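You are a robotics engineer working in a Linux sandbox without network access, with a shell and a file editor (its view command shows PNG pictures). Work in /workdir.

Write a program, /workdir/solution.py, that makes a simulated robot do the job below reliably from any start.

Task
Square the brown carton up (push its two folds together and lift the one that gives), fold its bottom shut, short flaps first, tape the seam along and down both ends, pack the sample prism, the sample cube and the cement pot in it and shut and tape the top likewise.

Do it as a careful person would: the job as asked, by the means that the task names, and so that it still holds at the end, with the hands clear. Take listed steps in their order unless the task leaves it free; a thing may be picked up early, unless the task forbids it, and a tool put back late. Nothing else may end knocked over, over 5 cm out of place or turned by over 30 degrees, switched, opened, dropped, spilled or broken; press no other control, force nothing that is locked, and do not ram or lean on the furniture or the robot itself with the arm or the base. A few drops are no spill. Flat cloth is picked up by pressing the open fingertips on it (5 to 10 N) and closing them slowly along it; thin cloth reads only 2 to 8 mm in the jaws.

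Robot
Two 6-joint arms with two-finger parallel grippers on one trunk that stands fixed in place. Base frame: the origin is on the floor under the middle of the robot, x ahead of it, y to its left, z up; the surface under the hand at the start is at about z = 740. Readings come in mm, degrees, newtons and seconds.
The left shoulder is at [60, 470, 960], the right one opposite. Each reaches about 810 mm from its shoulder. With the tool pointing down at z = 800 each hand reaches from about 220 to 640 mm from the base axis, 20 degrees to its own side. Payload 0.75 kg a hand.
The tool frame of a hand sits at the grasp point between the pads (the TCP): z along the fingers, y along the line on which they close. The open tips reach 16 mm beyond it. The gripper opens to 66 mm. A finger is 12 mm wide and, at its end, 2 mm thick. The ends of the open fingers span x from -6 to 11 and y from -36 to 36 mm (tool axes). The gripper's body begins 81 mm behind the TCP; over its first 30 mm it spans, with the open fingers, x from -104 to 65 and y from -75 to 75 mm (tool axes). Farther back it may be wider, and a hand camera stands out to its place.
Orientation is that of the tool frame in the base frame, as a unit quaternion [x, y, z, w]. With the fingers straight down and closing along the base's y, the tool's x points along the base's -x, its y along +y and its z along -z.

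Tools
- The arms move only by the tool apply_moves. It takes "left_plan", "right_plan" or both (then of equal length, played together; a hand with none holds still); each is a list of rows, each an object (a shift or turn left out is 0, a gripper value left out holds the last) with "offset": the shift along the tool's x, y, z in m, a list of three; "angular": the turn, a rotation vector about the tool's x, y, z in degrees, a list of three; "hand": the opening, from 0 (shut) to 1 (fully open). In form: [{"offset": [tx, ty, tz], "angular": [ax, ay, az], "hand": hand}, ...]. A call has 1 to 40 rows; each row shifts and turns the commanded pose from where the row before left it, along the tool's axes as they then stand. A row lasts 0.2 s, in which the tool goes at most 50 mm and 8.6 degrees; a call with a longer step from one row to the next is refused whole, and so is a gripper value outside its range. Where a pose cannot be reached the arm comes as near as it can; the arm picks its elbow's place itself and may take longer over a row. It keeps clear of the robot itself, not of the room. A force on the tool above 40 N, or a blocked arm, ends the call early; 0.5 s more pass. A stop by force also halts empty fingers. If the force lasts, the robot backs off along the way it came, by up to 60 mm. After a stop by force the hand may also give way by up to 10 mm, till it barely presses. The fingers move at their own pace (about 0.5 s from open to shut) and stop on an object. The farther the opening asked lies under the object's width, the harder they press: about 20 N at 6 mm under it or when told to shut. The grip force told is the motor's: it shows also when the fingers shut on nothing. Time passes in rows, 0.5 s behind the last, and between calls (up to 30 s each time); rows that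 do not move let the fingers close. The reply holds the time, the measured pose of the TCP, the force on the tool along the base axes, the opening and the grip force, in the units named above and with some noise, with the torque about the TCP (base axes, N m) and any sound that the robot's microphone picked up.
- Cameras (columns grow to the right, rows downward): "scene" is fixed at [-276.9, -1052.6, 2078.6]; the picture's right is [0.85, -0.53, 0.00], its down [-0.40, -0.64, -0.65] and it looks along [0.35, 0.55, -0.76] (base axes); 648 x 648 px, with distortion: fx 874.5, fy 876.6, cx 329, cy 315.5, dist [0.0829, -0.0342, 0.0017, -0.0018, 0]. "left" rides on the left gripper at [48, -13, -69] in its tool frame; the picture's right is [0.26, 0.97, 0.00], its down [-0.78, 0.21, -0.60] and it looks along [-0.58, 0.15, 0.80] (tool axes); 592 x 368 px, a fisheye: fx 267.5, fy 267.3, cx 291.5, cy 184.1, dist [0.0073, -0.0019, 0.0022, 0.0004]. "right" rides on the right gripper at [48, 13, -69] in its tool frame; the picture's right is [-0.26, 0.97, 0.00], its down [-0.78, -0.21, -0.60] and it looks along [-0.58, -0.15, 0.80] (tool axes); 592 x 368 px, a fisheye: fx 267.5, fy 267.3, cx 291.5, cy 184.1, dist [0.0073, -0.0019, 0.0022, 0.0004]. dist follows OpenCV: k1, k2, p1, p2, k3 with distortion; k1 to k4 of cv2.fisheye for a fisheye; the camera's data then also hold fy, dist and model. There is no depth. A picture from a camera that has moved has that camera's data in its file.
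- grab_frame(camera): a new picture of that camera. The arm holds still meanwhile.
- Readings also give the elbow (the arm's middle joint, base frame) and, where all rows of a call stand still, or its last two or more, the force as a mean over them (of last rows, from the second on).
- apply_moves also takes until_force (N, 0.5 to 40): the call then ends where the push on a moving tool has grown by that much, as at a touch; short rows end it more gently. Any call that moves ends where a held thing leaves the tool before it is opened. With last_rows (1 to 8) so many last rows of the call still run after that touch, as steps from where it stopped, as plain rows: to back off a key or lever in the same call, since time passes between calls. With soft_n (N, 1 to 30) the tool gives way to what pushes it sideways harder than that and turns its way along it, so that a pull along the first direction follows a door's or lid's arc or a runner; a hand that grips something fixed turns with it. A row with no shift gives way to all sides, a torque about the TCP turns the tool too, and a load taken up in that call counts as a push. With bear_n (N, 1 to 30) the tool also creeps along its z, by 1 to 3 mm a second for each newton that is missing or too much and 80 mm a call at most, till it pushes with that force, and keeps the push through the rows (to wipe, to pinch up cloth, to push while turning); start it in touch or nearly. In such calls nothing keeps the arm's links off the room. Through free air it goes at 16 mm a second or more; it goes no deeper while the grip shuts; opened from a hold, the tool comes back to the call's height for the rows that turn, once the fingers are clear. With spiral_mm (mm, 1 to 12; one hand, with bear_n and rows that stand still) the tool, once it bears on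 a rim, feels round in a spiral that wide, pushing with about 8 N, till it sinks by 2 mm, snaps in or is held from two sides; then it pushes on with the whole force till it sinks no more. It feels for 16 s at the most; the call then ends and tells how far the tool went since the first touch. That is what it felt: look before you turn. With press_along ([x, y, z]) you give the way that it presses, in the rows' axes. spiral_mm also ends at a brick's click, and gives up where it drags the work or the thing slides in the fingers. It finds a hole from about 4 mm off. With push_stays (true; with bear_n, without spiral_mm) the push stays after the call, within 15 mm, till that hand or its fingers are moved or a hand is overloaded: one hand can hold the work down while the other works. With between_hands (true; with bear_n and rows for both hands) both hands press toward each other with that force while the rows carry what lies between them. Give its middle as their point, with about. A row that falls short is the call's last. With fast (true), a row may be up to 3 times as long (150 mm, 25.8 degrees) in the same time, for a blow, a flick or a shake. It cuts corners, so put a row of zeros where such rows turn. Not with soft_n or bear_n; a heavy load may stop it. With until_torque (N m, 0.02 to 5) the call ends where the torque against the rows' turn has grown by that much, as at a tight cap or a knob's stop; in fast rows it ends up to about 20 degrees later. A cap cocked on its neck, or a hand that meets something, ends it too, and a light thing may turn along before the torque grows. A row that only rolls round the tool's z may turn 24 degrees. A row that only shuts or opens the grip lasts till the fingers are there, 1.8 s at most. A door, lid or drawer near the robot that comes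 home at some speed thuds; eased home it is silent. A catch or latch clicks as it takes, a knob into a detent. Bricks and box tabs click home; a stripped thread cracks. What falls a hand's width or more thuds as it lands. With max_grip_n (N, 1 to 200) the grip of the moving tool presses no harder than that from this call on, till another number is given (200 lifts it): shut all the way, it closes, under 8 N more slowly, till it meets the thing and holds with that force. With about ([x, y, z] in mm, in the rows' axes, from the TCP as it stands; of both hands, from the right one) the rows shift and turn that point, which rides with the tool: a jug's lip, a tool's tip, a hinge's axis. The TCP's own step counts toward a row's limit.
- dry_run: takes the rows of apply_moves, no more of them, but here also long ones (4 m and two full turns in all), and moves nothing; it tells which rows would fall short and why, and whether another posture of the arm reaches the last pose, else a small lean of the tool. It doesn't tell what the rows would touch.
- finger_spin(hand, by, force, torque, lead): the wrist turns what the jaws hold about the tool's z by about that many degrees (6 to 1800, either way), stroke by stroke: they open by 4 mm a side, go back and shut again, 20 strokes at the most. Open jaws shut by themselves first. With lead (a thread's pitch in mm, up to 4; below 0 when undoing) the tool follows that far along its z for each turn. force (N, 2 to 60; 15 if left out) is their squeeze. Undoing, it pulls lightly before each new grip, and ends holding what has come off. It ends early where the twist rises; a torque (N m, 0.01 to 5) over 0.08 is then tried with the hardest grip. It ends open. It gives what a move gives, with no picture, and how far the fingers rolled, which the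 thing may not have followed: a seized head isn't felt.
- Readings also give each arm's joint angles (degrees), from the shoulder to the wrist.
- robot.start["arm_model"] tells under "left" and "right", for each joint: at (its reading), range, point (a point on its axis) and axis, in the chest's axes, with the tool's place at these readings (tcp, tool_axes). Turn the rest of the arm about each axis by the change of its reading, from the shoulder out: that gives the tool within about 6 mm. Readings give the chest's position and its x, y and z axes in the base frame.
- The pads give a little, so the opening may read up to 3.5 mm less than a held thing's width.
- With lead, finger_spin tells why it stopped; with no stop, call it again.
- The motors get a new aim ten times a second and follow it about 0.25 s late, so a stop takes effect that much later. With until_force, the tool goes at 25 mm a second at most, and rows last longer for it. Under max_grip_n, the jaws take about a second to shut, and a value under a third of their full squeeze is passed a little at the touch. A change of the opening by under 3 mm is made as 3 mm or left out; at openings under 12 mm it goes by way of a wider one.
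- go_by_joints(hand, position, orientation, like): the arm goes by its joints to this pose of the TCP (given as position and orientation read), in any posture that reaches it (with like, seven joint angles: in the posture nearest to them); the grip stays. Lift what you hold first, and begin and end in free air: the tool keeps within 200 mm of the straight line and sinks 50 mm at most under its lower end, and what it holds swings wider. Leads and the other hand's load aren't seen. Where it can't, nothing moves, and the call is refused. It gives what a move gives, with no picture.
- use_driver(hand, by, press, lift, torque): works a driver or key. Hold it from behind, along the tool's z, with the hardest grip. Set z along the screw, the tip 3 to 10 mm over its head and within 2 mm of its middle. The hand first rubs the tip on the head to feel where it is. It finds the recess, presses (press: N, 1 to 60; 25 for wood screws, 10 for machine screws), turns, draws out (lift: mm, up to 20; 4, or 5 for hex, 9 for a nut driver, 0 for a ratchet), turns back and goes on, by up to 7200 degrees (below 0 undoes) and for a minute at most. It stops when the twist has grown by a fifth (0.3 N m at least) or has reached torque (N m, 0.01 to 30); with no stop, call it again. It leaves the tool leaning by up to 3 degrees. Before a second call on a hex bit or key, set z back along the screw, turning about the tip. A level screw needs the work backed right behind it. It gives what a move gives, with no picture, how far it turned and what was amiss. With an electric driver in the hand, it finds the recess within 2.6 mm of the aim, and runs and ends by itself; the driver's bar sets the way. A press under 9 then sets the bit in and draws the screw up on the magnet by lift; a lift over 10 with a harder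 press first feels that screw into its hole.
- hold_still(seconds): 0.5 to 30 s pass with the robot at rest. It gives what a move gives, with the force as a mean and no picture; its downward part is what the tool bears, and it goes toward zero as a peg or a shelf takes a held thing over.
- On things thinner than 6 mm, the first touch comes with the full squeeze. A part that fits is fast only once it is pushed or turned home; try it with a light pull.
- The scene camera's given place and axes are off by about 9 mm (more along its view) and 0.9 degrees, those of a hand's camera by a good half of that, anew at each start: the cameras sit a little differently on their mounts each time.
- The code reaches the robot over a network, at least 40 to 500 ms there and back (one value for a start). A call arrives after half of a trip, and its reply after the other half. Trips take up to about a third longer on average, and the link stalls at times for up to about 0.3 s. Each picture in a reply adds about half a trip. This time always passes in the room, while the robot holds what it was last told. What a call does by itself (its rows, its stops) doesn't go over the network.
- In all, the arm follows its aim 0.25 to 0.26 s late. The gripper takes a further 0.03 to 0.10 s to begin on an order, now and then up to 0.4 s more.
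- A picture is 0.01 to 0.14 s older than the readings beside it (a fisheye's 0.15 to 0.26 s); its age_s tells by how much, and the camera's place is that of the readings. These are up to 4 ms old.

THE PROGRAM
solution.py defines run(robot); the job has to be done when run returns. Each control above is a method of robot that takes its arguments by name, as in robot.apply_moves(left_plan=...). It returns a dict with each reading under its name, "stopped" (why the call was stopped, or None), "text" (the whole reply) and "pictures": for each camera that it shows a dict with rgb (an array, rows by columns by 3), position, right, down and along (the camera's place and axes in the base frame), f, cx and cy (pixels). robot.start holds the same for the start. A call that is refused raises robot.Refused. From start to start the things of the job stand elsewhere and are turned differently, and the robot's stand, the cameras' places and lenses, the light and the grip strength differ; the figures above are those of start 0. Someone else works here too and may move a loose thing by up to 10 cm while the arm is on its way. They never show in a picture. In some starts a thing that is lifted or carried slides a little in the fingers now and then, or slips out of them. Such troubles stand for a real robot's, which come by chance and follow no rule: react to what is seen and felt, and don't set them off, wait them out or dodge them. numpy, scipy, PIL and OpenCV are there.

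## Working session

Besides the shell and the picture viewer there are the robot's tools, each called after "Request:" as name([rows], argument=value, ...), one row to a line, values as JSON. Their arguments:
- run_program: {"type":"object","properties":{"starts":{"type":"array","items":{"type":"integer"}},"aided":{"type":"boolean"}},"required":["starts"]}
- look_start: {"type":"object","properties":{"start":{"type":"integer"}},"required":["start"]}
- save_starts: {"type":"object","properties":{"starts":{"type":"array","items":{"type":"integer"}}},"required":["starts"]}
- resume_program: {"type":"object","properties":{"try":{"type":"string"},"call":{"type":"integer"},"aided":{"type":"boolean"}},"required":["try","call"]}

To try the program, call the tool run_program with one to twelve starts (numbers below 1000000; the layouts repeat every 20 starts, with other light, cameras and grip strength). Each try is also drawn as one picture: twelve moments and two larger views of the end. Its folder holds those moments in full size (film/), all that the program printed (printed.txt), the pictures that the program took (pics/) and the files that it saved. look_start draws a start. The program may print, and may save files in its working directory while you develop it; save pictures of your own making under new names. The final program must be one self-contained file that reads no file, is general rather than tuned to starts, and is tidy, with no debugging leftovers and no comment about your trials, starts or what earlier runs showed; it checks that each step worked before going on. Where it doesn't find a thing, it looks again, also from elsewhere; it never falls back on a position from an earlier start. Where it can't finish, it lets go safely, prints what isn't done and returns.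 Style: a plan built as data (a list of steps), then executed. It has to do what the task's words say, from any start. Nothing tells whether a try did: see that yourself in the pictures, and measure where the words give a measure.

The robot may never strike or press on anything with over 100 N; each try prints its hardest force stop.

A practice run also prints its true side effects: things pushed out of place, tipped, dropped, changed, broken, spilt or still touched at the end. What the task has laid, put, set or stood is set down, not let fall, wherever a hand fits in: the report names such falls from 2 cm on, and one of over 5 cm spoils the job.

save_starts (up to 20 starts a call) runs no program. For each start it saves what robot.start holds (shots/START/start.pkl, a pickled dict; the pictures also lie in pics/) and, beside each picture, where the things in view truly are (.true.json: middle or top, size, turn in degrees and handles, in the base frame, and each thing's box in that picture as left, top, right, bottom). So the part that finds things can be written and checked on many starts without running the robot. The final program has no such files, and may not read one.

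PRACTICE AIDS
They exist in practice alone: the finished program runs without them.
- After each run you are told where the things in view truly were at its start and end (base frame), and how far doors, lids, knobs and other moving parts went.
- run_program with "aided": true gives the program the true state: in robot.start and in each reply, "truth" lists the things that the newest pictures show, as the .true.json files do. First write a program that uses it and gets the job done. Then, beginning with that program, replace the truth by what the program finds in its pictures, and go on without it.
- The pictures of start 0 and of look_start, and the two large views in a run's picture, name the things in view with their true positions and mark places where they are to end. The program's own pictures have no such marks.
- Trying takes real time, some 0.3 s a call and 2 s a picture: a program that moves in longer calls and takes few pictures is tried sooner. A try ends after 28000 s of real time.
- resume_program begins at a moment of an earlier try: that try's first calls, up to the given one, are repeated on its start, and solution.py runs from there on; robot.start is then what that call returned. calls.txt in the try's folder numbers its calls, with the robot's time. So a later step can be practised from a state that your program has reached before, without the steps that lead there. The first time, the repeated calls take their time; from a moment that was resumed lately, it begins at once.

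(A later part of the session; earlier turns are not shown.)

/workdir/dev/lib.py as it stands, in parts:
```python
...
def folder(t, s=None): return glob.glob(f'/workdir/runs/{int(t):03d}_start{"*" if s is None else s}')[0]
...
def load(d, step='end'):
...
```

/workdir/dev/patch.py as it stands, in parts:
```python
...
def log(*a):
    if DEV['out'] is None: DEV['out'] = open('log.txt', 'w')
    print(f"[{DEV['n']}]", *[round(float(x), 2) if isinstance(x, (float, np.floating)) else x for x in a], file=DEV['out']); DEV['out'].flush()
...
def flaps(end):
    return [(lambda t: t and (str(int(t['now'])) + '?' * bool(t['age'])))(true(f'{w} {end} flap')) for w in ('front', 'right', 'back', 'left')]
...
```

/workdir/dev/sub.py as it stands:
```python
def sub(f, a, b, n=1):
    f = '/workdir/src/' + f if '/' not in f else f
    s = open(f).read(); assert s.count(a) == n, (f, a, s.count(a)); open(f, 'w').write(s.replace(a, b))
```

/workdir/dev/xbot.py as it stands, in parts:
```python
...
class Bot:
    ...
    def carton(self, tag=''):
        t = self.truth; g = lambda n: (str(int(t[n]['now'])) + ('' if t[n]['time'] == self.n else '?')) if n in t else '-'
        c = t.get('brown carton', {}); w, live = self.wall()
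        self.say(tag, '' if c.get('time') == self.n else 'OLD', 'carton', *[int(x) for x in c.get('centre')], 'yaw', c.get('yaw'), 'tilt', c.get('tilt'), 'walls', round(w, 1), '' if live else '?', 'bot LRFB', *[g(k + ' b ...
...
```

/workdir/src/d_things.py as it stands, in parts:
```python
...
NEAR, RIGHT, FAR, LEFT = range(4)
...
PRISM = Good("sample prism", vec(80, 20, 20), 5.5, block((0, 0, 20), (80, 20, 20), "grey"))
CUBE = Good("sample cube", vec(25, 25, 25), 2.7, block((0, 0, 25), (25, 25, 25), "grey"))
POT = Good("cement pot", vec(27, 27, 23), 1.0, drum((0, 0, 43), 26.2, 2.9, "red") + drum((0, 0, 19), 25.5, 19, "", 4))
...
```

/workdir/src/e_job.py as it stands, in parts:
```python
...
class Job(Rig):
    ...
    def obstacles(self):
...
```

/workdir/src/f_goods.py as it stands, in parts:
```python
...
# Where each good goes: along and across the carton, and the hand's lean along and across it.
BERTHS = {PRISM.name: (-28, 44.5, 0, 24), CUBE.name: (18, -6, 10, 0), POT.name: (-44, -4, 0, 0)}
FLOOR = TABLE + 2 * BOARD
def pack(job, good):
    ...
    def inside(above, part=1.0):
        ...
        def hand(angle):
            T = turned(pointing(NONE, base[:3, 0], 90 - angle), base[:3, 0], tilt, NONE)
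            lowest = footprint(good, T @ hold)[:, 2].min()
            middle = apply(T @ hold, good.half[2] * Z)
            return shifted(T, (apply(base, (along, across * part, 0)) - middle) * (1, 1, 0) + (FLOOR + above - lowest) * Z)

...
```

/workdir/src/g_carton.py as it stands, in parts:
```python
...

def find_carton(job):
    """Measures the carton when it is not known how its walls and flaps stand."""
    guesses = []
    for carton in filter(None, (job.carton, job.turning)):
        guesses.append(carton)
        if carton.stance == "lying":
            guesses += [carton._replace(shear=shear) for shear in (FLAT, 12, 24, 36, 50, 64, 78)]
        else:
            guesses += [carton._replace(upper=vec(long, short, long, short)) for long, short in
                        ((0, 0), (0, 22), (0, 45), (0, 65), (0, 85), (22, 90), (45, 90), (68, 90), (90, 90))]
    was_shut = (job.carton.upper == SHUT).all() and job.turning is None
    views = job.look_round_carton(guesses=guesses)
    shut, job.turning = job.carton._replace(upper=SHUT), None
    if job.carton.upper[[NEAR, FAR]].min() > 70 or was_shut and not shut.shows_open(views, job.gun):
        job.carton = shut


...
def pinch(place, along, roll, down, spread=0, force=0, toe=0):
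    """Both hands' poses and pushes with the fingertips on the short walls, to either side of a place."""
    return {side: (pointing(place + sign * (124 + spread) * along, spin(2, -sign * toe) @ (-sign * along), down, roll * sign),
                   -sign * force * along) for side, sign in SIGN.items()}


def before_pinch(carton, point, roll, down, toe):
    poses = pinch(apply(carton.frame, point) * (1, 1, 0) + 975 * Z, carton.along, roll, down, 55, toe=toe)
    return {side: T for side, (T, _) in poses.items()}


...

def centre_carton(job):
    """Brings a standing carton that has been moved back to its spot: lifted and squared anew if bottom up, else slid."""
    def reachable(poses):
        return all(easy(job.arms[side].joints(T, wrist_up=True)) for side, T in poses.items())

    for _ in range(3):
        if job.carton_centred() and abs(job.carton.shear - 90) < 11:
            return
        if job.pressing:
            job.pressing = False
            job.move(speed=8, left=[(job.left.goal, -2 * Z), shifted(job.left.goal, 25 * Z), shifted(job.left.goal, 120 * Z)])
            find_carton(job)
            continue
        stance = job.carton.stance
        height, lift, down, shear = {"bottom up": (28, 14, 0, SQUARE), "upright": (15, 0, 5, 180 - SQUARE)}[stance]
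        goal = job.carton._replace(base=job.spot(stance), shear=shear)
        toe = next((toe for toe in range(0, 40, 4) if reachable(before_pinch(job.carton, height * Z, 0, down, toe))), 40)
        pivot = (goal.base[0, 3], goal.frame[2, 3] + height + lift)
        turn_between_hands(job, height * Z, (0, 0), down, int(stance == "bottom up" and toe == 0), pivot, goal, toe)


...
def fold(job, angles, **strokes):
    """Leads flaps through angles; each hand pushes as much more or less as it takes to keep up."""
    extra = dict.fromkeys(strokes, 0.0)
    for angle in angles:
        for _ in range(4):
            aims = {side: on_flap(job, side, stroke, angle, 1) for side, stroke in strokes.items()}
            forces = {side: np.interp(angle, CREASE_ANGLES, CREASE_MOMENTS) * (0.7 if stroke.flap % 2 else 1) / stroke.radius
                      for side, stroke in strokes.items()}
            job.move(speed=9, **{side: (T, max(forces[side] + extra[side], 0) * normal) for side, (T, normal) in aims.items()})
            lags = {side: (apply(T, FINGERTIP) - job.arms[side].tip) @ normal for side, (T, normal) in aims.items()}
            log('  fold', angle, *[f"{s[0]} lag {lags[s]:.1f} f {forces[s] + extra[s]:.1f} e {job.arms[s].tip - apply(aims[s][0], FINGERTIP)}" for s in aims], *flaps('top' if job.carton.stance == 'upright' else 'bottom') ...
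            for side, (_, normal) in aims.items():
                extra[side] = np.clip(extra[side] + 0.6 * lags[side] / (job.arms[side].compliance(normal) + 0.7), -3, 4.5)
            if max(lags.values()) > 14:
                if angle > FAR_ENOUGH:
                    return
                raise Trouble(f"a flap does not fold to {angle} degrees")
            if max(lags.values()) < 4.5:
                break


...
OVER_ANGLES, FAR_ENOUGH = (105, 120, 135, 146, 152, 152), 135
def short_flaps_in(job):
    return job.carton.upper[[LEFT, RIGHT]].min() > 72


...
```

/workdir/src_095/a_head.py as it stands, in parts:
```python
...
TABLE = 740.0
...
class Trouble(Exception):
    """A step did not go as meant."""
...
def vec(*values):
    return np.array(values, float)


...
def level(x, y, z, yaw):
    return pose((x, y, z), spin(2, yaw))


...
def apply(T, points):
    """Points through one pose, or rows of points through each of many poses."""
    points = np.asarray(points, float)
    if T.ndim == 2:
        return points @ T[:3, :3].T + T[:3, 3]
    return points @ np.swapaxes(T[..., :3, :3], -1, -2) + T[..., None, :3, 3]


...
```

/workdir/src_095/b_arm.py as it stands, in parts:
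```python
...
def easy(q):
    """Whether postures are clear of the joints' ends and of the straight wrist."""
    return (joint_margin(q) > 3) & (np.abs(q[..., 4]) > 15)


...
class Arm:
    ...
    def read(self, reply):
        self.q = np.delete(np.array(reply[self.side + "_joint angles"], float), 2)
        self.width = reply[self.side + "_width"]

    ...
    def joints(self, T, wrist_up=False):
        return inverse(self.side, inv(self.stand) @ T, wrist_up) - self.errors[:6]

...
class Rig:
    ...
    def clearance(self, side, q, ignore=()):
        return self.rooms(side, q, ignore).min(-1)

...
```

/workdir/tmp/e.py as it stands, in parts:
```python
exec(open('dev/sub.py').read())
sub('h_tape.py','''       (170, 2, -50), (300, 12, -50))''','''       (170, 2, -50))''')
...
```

```bash
cd /workdir && cat dev/sub.py && python3 - <<'E'
exec(open('dev/sub.py').read())
sub('src/f_goods.py','''BERTHS = {PRISM.name: (-28, 44.5, 0, 24), CUBE.name: (18, -6, 10, 0), POT.name: (-44, -4, 0, 0)}''','''BERTHS = {PRISM.name: (-34, 44.5, 0, 24), CUBE.name: (14, -6, 10, 0), POT.name: (-48, -4, 0, 0)}''')
sub('src/f_goods.py','''(apply(base, (along, across * part, 0)) - middle)''','''(apply(base, part * vec(along, across, 0)) - middle)''')
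sub('src/g_carton.py','''            if max(lags.values()) > 14:
                if angle > FAR_ENOUGH:
                    return
                raise Trouble(f"a flap does not fold to {angle} degrees")
''','''            if max(lags.values()) > 14 and angle <= FAR_ENOUGH:
                raise Trouble(f"a flap does not fold to {angle} degrees")
''')
sub('src/g_carton.py','''    return job.carton.upper[[LEFT, RIGHT]].min() > 72
''','''    """Whether the short flaps lie low enough for the long ones to pass over them."""
    upper = job.carton.upper
    return upper[[LEFT, RIGHT]].min() > (72 if upper[[NEAR, FAR]].min() > 15 else 80)
''')
sub('src/g_carton.py','''def centre_carton(job):
    """Brings a standing carton that has been moved back to its spot: lifted and squared anew if bottom up, else slid."""
    def reachable(poses):
        return all(easy(job.arms[side].joints(T, wrist_up=True)) for side, T in poses.items())

''','''def best_toe(job, point, down):
    """The least slant of the hands to the short walls with which both reach a point on them and have room."""
    def rating(toe):
        pinching = pinch(apply(job.carton.frame, point), job.carton.along, 0, down, 20, toe=toe)
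        poses = [*before_pinch(job.carton, point, 0, down, toe).items(), *((side, T) for side, (T, _) in pinching.items())]
        postures = [(side, job.arms[side].joints(T, wrist_up=True)) for side, T in poses]
        rooms = [job.clearance(side, q, ignore=("carton", "table")) if easy(q) else -100 for side, q in postures]
        return min(*rooms, 12) - 0.1 * abs(toe)

    return max(range(-40, 41, 4), key=rating)


def centre_carton(job):
    """Brings a standing carton that has been moved back to its spot: lifted and squared anew if bottom up, else slid."""
''')
sub('src/g_carton.py','''        toe = next((toe for toe in range(0, 40, 4) if reachable(before_pinch(job.carton, height * Z, 0, down, toe))), 40)
''','''        toe = best_toe(job, height * Z, down)
        log('  toe', toe)  #dev
''')
E
dev/build from 102:32 end as "centre top" upset until "pack prism" 2>&1 | tail -3; grep -n "=====\|TROUBLE" runs/102_start32/log.txt | tail -12 | cut -c1-160
```

```text
def sub(f, a, b, n=1):
    f = '/workdir/src/' + f if '/' not in f else f
    s = open(f).read(); assert s.count(a) == n, (f, a, s.count(a)); open(f, 'w').write(s.replace(a, b))
runs/102_start32 call 1072 end
301:[815] ===== shut top clock 1308 cpu 101
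331:[879] TROUBLE the carton has been moved off its spot
332:[879] ===== centre top clock 1401 cpu 104
346:[912] TROUBLE right hand out of reach, approached as far as the arm can: row 6 (row 6: the arm would meet the robot's body
347:[912] ===== centre top clock 1460 cpu 113
361:[949] TROUBLE right hand out of reach, approached as far as the arm can: row 6 (row 6: the arm would meet the robot's body
362:[949] ===== centre top clock 1522 cpu 118
376:[986] TROUBLE right hand out of reach, approached as far as the arm can: row 6 (row 6: the arm would meet the robot's body
377:[986] ===== centre top clock 1586 cpu 126
391:[1023] TROUBLE right hand out of reach, approached as far as the arm can: row 6 (row 6: the arm would meet the robot's body
392:[1023] ===== centre top clock 1650 cpu 134
406:[1059] TROUBLE right hand out of reach, approached as far as the arm can: row 6 (row 6: the arm would meet the robot's body
```

```bash
cd /workdir && cat dev/build; dev/build from 102:32 "centre top#1" upset until "take gun again"
```

```text
#!/usr/bin/env python3
"""build [final] [from TRY[:START] STEP] [until STEP] [extra FILE]"""
import sys, glob, os, pickle, re
os.chdir('/workdir'); a = sys.argv[1:]
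src = ''.join(open(f).read() for f in sorted(glob.glob('src/[a-z]_*.py')))
if 'final' in a: src = ''.join(l for l in src.splitlines(True) if not l.rstrip().endswith('#dev'))
else:
    src += open('dev/patch.py').read()
    if 'extra' in a: src += open('dev/' + a[a.index('extra') + 1]).read()
    if 'from' in a:
        t, step = a[a.index('from') + 1:][:2]; t = t.split(':')
        d = glob.glob(f'runs/{int(t[0]):03d}_start{t[1] if len(t) > 1 else "*"}')[0]
        s = [s for s in pickle.load(open(d + '/dev.pkl', 'rb'))['states'] if s[0].startswith(step.split('#')[0])][int((step + '#-1').split('#')[1])]
        name = a[a.index('as') + 1] if 'as' in a else s[0]
        src += f'RESUME = {(name, s[1], s[2])!r}\n'; print(d, 'call', s[1], s[0])
    if 'upset' in a: src += 'UPSET = True\n'
    if 'until' in a: src += f"UNTIL = [s.name for s in PLAN if s.name.startswith({a[a.index('until') + 1]!r})][0]\n"
compile(src, 'solution.py', 'exec'); open('solution.py', 'w').write(src)
runs/102_start32 call 879 centre top
```

Request:
resume_program(try="runs/102_start32", call=879, aided=true)

```text
start 32: the program ran to its end; ended at 1563 s after 103 calls; force stops 0; side effects: sp carton front top is still touched; sp carton back top is still touched; picture: runs/104_start32/film.png
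truly, at the start (base frame, mm): brown carton middle [264.0, -231.0, 742.0], turned -101.0 degrees; sample prism middle [405.0, 203.0, 760.0], turned 169.0 degrees; brown carton inside top [215.0, -222.0, 828.0], turned -101.0 degrees; sample cube middle [340.0, -43.0, 765.0], turned -169.0 degrees; cement pot middle [319.0, 97.0, 763.0], turned 141.0 degrees; brown carton back top flap middle [327.0, -417.0, 752.0], turned to 0.0 degrees (shut 90.0, open 0.0); brown carton left wall middle [271.0, -197.0, 749.0], turned to 2.0 degrees (shut 90.0, open 0.0); brown carton right top flap middle [316.0, -451.0, 745.0], turned to -0.0 degrees (shut 90.0, open 0.0); brown carton front top flap middle [361.0, -251.0, 742.0], turned to 0.0 degrees (shut 90.0, open 0.0); brown carton left bottom flap middle [178.0, -178.0, 749.0], turned to 0.0 degrees (shut 90.0, open 0.0); brown carton left top flap middle [364.0, -216.0, 749.0], turned to 0.0 degrees (shut 90.0, open 0.0); brown carton back wall middle [230.0, -398.0, 752.0], turned to 178.0 degrees (shut 90.0, open 0.0); brown carton right wall middle [223.0, -433.0, 745.0], turned to 2.0 degrees (shut 90.0, open 0.0); brown carton front bottom flap middle [167.0, -212.0, 742.0], turned to 0.0 degrees (shut 90.0, open 0.0); leaflet middle [636.0, -195.0, 873.0], turned -69.0 degrees; brown carton back bottom flap middle [133.0, -378.0, 752.0], turned to 0.0 degrees (shut 90.0, open 0.0)
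truly, at the end (base frame, mm): brown carton middle [415.0, -71.0, 797.0], turned -92.0 degrees; brown carton back top flap middle [284.0, -72.0, 854.0], turned to 88.1 degrees (shut 90.0, open 0.0); brown carton front top flap middle [372.0, -69.0, 853.0], turned to 90.3 degrees (shut 90.0, open 0.0); brown carton right top flap middle [323.0, -150.0, 848.0], turned to 91.8 degrees (shut 90.0, open 0.0); brown carton back wall middle [241.0, -71.0, 797.0], turned to 92.1 degrees (shut 90.0, open 0.0); brown carton right wall middle [323.0, -193.0, 797.0], turned to 87.9 degrees (shut 90.0, open 0.0); leaflet middle [643.0, -197.0, 873.0], turned -70.0 degrees
truly, parts that move: brown carton back top flap turns from 90 (shut) to 0 (open) degrees: 0 at the start, -19.4 to 88.5 on the way, 88.1 at the end; brown carton left wall turns from 90 (shut) to 0 (open) degrees: 2 at the start, 2 to 134.6 on the way, 87.9 at the end; brown carton right top flap turns from 90 (shut) to 0 (open) degrees: -0 at the start, -0 to 154.4 on the way, 91.8 at the end; brown carton front top flap turns from 90 (shut) to 0 (open) degrees: 0 at the start, -0.2 to 90.8 on the way, 90.3 at the end; brown carton left bottom flap turns from 90 (shut) to 0 (open) degrees: 0 at the start, 0 to 159.9 on the way, 89.7 at the end; brown carton left top flap turns from 90 (shut) to 0 (open) degrees: 0 at the start, 0 to 114.1 on the way, 90 at the end; brown carton back wall turns from 90 (shut) to 0 (open) degrees: 178 at the start, 45.4 to 178 on the way, 92.1 at the end; brown carton right wall turns from 90 (shut) to 0 (open) degrees: 2 at the start, 2 to 134.6 on the way, 87.9 at the end
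```

```bash
cd /workdir && W=200 dev/k runs/104_start32 | cut -c1-210 | head -60
```

```text
[880] let go False [13.1 -144.8 164.5]
[895] carton upright [314.9 -76.5] -95.9 shear 92 [90 90 90 90] (18,lr,198,0.6) | true [403,-79,797] yaw -96 87.8 52 86 0 88
[895] ===== centre top clock 1427 cpu 12
[895] ===== pack prism clock 1427 cpu 12
[895] ===== pack cube clock 1427 cpu 12
[895] ===== pack pot clock 1427 cpu 12
[895] ===== shut top clock 1427 cpu 12
[904] carton upright [315.1 -77.0] -96.1 shear 92 [0 65 10 64] (130,lr,187,0.5) | true [403,-79,797] yaw -96 87.8 52 86 0 88
[930] carton upright [325.6 -76.8] -92.3 shear 92 [-6 90 12 90] (130,r,168,0.7) | true [414,-71,797] yaw -92 87.8 53 91 -8 104
[951] carton upright [327.1 -76.4] -92.7 shear 92 [-8 90 90 90] (18,l,134,0.9) | true [414,-71,797] yaw -92 87.9 90 91 -7 90
[970] carton upright [326.5 -77.0] -92.4 shear 92 [90 90 90 90] (18,lr,127,0.9) | true [415,-71,797] yaw -92 87.9 90 91 88 90?
[982] carton upright [326.2 -75.4] -92.1 shear 92 [90 90 90 90] (18,r,219,0.9) | true [415,-71,797] yaw -92 87.9 90 91 88 90?
[982] held [9.5 9.5 54.9]
[982] ===== take gun again clock 1563 cpu 21
[982] end clock 1563 cpu 21
```

```bash
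cd /workdir && cat dev/x61; python3 - <<'E'
exec(open('dev/sub.py').read())
sub('src/g_carton.py','''            guesses += [carton._replace(upper=vec(long, short, long, short)) for long, short in
                        ((0, 0), (0, 22), (0, 45), (0, 65), (0, 85), (22, 90), (45, 90), (68, 90), (90, 90))]
''','''            guesses += [carton._replace(upper=vec(near, short, far, short)) for near, far, short in FLAP_GUESSES]
''')
sub('src/g_carton.py','''def find_carton(job):''','''# Angles of the near, the far and the short flaps.
FLAP_GUESSES = ((0, 0, 0), (0, 0, 22), (0, 0, 45), (0, 0, 65), (0, 0, 85), (0, 50, 88), (22, 22, 90), (45, 45, 90),
                (68, 68, 90), (90, 90, 90))


def find_carton(job):''')
E
```

```text
# sets the carton down off its spot, and forgets that
OFFS = {0: (-62, 48, 0), 1: (55, -45, 9), 2: (50, -50, 8), 7: (-35, -85, -10)}
def off_spot(action):
    def go(job):
        real = Job.spot; o = OFF
        Job.spot = lambda self, st: real(self, st) if st == 'lying' else shifted(real(self, st), vec(o[0], o[1], 0)) @ pose(NONE, spin(2, o[2]))
        try:
            with suppress(Trouble): action(job)
        finally: Job.spot = real
        job.go_home()
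        if FORGET: job.carton = job.carton._replace(base=job.spot(job.carton.stance))
        log('moved off', brief('brown carton'))
    return go
_home = Job.go_home
def off_spot(action, _o=off_spot):
    def act(job):
        try: action(job)
        except Trouble:
            job.carton, job.turning = job.turning, None
            for s in SIDES: job.shift(s, 120 * Z + 70 * X - SIGN[s] * 30 * Y)
    return _o(act)
OFF = OFFS[KEY]
PLAN = [s._replace(action=off_spot(s.action)) if s.name in WHICH else s for s in PLAN]
def push_first(action):
    def go(job, *a):
        if not DEV.get('pushed'):
            DEV['pushed'] = True
            off_spot(lambda job: centre_carton(job))(job)
        action(job, *a)
    return go
PLAN = [s._replace(action=push_first(s.action)) if s.name in PUSH else s for s in PLAN]
```

```bash
cd /workdir && (echo "KEY=0; WHICH=(); PUSH=('shut top',); FORGET=True"; sed 's/OFFS = {0: (-62, 48, 0)/OFFS = {0: (-56, 15, -10)/' dev/x61) > dev/x62 && dev/build extra x62 from 102:26 "shut top" until "take gun again"
```

```text
runs/102_start26 call 784 shut top
```

Request:
resume_program(try="runs/102_start26", call=784, aided=true)

```text
start 26: the program ran to its end; ended at 1515 s after 186 calls; force stops 0; side effects: sp carton front top is still touched; sp carton back top is still touched; picture: runs/105_start26/film.png
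truly, at the start (base frame, mm): brown carton middle [404.0, -76.0, 742.0], turned -120.0 degrees; sample prism middle [505.0, 213.0, 760.0], turned 64.0 degrees; brown carton inside top [360.0, -51.0, 828.0], turned -120.0 degrees; sample cube middle [389.0, 176.0, 765.0], turned -130.0 degrees; cement pot middle [250.0, 143.0, 763.0], turned 170.0 degrees; brown carton back wall middle [319.0, -223.0, 752.0], turned to 178.0 degrees (shut 90.0, open 0.0); brown carton left wall middle [421.0, -45.0, 749.0], turned to 2.0 degrees (shut 90.0, open 0.0); brown carton front top flap middle [489.0, -125.0, 742.0], turned to 0.0 degrees (shut 90.0, open 0.0); brown carton left top flap middle [503.0, -92.0, 749.0], turned to 0.0 degrees (shut 90.0, open 0.0); brown carton back top flap middle [405.0, -272.0, 752.0], turned to 0.0 degrees (shut 90.0, open 0.0); brown carton front bottom flap middle [318.0, -26.0, 742.0], turned to 0.0 degrees (shut 90.0, open 0.0); brown carton left bottom flap middle [339.0, 2.0, 749.0], turned to 0.0 degrees (shut 90.0, open 0.0); brown carton back bottom flap middle [233.0, -174.0, 752.0], turned to 0.0 degrees (shut 90.0, open 0.0); leaflet middle [691.0, -223.0, 873.0], turned -88.0 degrees; blue tape gun middle [355.0, -469.0, 769.0], turned -2.0 degrees
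truly, at the end (base frame, mm): brown carton middle [397.0, -74.0, 797.0], turned -95.0 degrees; brown carton back top flap middle [266.0, -69.0, 855.0], turned to 87.5 degrees (shut 90.0, open 0.0); brown carton front top flap middle [354.0, -71.0, 853.0], turned to 90.3 degrees (shut 90.0, open 0.0); brown carton right top flap middle [302.0, -148.0, 849.0], turned to 90.2 degrees (shut 90.0, open 0.0); brown carton left top flap middle [318.0, 9.0, 849.0], turned to 90.0 degrees (shut 90.0, open 0.0); brown carton back wall middle [223.0, -65.0, 797.0], turned to 92.0 degrees (shut 90.0, open 0.0); brown carton right wall middle [300.0, -191.0, 797.0], turned to 88.0 degrees (shut 90.0, open 0.0); brown carton left wall middle [320.0, 52.0, 797.0], turned to 88.0 degrees (shut 90.0, open 0.0); blue tape gun middle [352.0, -469.0, 769.0], turned -2.0 degrees; leaflet middle [691.0, -223.0, 873.0], turned -88.0 degrees
truly, parts that move: brown carton back wall turns from 90 (shut) to 0 (open) degrees: 178 at the start, 46.2 to 178 on the way, 92 at the end; brown carton left wall turns from 90 (shut) to 0 (open) degrees: 2 at the start, 2 to 133.8 on the way, 88 at the end; brown carton front top flap turns from 90 (shut) to 0 (open) degrees: 0 at the start, -0.6 to 90.8 on the way, 90.3 at the end; brown carton left top flap turns from 90 (shut) to 0 (open) degrees: 0 at the start, 0 to 112 on the way, 90 at the end; brown carton back top flap turns from 90 (shut) to 0 (open) degrees: 0 at the start, -2 to 90 on the way, 87.5 at the end; brown carton front bottom flap turns from 90 (shut) to 0 (open) degrees: 0 at the start, 0 to 90.3 on the way, 90 at the end; brown carton left bottom flap turns from 90 (shut) to 0 (open) degrees: 0 at the start, 0 to 159.4 on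 the way, 89.7 at the end; brown carton back bottom flap turns from 90 (shut) to 0 (open) degrees: 0 at the start, 0 to 90.3 on the way, 89.9 at the end
shut top: the carton has been moved off its spot
centre top: the right arm cannot reach [ 339. -257.  936.]
```

```bash
cd /workdir && W=200 dev/k runs/105_start26 | cut -c1-190 | grep -v "(130" | head -60
```

```text
[784] ===== shut top clock 0 cpu 1
[784] toe 0
[795] carton upright [322.2 -78.2] -89.9 shear 92 [1 2 0 14] (18,lr,209,0.8) | true [407,-71,797] yaw -90 87.9 0 0 0 0
[801] carton upright [322.5 -78.9] -89.5 shear 92 [0 2 1 14] (18,lr,173,0.9) | true [407,-71,797] yaw -90 87.9 0 0 0 0
[802] pinched [-2.6 123.4 0.1] [-1.2 -123.7 -0.4]
[803] ! {right hand out of reach,approached as far as the arm can: "row 7 (row 7: the arm would meet the robots body; short by 11 mm and 2 degrees)"}
[813] moved off [366,-75,797] yaw -96
[829] TROUBLE the carton has been moved off its spot
[829] ===== centre top clock 1283 cpu 7
[830] let go False [-178.2 -45.2 134.4]
[843] carton upright [281.6 -73.4] -96.3 shear 92 [90 90 90 90] (18,lr,92,0.4) | true [366,-75,797] yaw -96 87.9 0 0 0 0
[843] toe -40
[856] carton upright [283.4 -74.3] -96.6 shear 92 [0 3 2 11] (18,lr,161,0.8) | true [366,-75,797] yaw -96 87.9 0 0 0 0
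[862] carton upright [281.5 -73.1] -95.8 shear 92 [1 3 1 11] (18,lr,113,0.8) | true [366,-75,797] yaw -96 87.9 0 0 0 0
[863] pinched [12.6 122.9 1.6] [-12.6 -123.6 0.0]
[864] turned [-2.1 125.9 0.9] [-1.3 -122.3 0.4]
[866] TROUBLE the right arm cannot reach [339 -257 936]
[866] ===== centre top clock 1349 cpu 20
[867] let go False [-145.9 31.9 12.9]
[885] carton upright [328.2 -78.7] -90.1 shear 92 [90 90 90 90] (18,lr,158,0.6) | true [413,-71,797] yaw -90 87.9 0 0 0 0
[885] ===== pack prism clock 1380 cpu 40
[885] ===== pack cube clock 1380 cpu 40
[885] ===== pack pot clock 1380 cpu 40
[885] ===== shut top clock 1380 cpu 40
[893] carton upright [327.9 -78.4] -90.2 shear 92 [1 2 1 2] (18,lr,199,0.9) | true [413,-71,797] yaw -90 87.9 0 0 0 0
[916] carton upright [327.1 -77.3] -90.1 shear 92 [-1 90 1 90] (18,r,192,0.9) | true [413,-71,797] yaw -90 87.9 0 89 0 102
[937] carton upright [310.8 -72.4] -93.7 shear 92 [-2 90 90 90] (18,l,117,0.9) | true [396,-74,797] yaw -95 87.9 90 90 0 90
[941] carton upright [311.0 -72.5] -93.7 shear 92 [-2 90 90 90] (18,l,128,0.9) | true [396,-74,797] yaw -95 87.9 90 90 0 90
[958] carton upright [312.2 -73.8] -94.3 shear 92 [90 90 90 90] (18,lr,101,0.9) | true [397,-74,797] yaw -95 87.9 90 90 90 90
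[970] carton upright [311.2 -73.5] -94.7 shear 92 [90 90 90 90] (18,r,190,0.9) | true [397,-74,797] yaw -95 88 90 90 87 90
[970] held [6.9 11.9 55.3]
[970] ===== take gun again clock 1514 cpu 46
[970] end clock 1514 cpu 46
```

```bash
cd /workdir && cat dev/lib.py | head -40
```

```text
"""exec this: the program's names, plus loaders for the views of a try"""
import glob, os, json, pickle
exec(''.join(open(f).read() for f in sorted(glob.glob('/workdir/src/[a-z]_*.py'))) + open('/workdir/dev/patch.py').read())
def log(*a): print(*[round(float(x), 2) if isinstance(x, (float, np.floating)) else x for x in a]) if VERBOSE[0] else None
VERBOSE = [True]
def folder(t, s=None): return glob.glob(f'/workdir/runs/{int(t):03d}_start{"*" if s is None else s}')[0]
class NoRobot:
    class Refused(Exception): pass
    start = pickle.load(open('/workdir/shots/0/start.pkl', 'rb'))
def load(d, step='end'):
    D = pickle.load(open(d + '/dev.pkl', 'rb')); job = Job(NoRobot)
    restore(job, pickle.loads([s for s in D['states'] if s[0].startswith(step)][-1][2]))
    files = sorted(glob.glob(d + '/pics/*.png'), key=lambda f: int(os.path.basename(f).split('_')[0]))
    files = files[len(files) - len(D['views']):]; views = []
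    for e, f in zip(D['views'], files):
        assert e['camera'] in os.path.basename(f), (e['camera'], f)
        v = View.__new__(View); vars(v).update(e); v.tints = {}; v.rgb = cv2.imread(f)[:, :, ::-1].copy(); views.append(v)
    return job, views
def draw(v, solid=None, matches=None, balls=False):
    im = v.rgb[:, :, ::-1].copy()
    if solid is not None:
        for p in outline_in(v, solid, 5).uv: cv2.circle(im, tuple(np.round(p * 4).astype(int)), 3, (0, 255, 0), -1, cv2.LINE_AA, 2)
    if matches is not None:
        for p in matches.uv: cv2.circle(im, tuple(np.round(p).astype(int)), 1, (0, 0, 255), -1)
    if balls:
        g = grid(range(6, im.shape[1], 8), range(6, im.shape[0], 8)); s = v.sees(v.T[:3, 3] + v.rays(g) * 1500)
        for p in g[~s]: cv2.circle(im, tuple(p.astype(int)), 1, (255, 0, 255), -1)
    cv2.putText(im, f'{v.n} {v.camera[0]}', (4, 16), 0, .5, (0, 255, 255), 1)
    return im
def montage(ims, cols=3, scale=1.0, name='s'):
    ims = [cv2.resize(i, None, fx=scale * min(1, 368 / i.shape[0] if i.shape[0] == 648 else 1), fy=scale * min(1, 368 / i.shape[0] if i.shape[0] == 648 else 1), interpolation=cv2.INTER_AREA) for i in ims]
    h, w = max(i.shape[0] for i in ims), max(i.shape[1] for i in ims); out = np.zeros((h * -(-len(ims) // cols), w * min(cols, len(ims)), 3), np.uint8)
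    for k, i in enumerate(ims): out[k // cols * h:k // cols * h + i.shape[0], k % cols * w:k % cols * w + i.shape[1]] = i if i.ndim == 3 else i[..., None]
    cv2.imwrite(f'/workdir/tmp/{name}.png', out)
```

```bash
cd /workdir && cat > tmp/t.py <<'E'
exec(open('dev/lib.py').read())
job,_=load(folder(105,26),'centre top')
for (x,y,yaw) in ((281.6,-73.4,-96.3),(281,-63,-100),(290,-100,-80),(400,-40,-90),(380,-150,-82)):
  job.carton=job.carton._replace(base=level(x,y,TABLE,yaw)); print(x,y,yaw,best_toe(job,15*Z,5))
job.carton=job.carton._replace(base=level(281.6,-73.4,TABLE,-96.3))
print(list(job.obstacles()))
for toe in (0,-12,-24,-40):
    point=15*Z;down=5
    pinching = pinch(apply(job.carton.frame, point), job.carton.along, 0, down, 20, toe=toe)
    for side,(T,_) in pinching.items():
        q=job.arms[side].joints(T,True); print(toe,side,easy(q),np.round(job.rooms(side,q)))
E
python3 tmp/t.py
```

```text
281.6 -73.4 -96.3 -40
281 -63 -100 -12
290 -100 -80 -12
400 -40 -90 -24
380 -150 -82 32
['platform', 'table', 'beyond', 'carton', 'gun']
0 left True [282.  52.  13. 218.  15. 476.]
0 right True [274.  -6.  13. 262.  15.  -0.]
-12 left True [281.  78.  13. 193.  14. 475.]
-12 right True [274.  19.  13. 237.  14.  -0.]
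-24 left True [280. 105.  13. 170.  13. 475.]
-24 right True [273.  45.  13. 215.  13.  -0.]
-40 left True [279. 110.  13. 144.  12. 474.]
-40 right True [272.  77.  13. 168.  12.   4.]
```

```bash
cd /workdir && python3 - <<'E'
exec(open('dev/sub.py').read())
sub('src/g_carton.py','''        rooms = [job.clearance(side, q, ignore=("carton", "table")) if easy(q) else -100 for side, q in postures]
        return min(*rooms, 12) - 0.1 * abs(toe)
''','''        rooms = [job.clearance(side, q, set(job.obstacles()) - {"platform"}) if easy(q) else -100 for side, q in postures]
        return min(*rooms, 12) - 0.1 * abs(toe)
''')
sub('src/g_carton.py','''reach a point on them and have room."""''','''reach a point on them, clear of the platform."""''')
E
python3 tmp/t.py | head -5; dev/build
```

```text
281.6 -73.4 -96.3 -12
281 -63 -100 -20
290 -100 -80 -12
400 -40 -90 0
380 -150 -82 0
```

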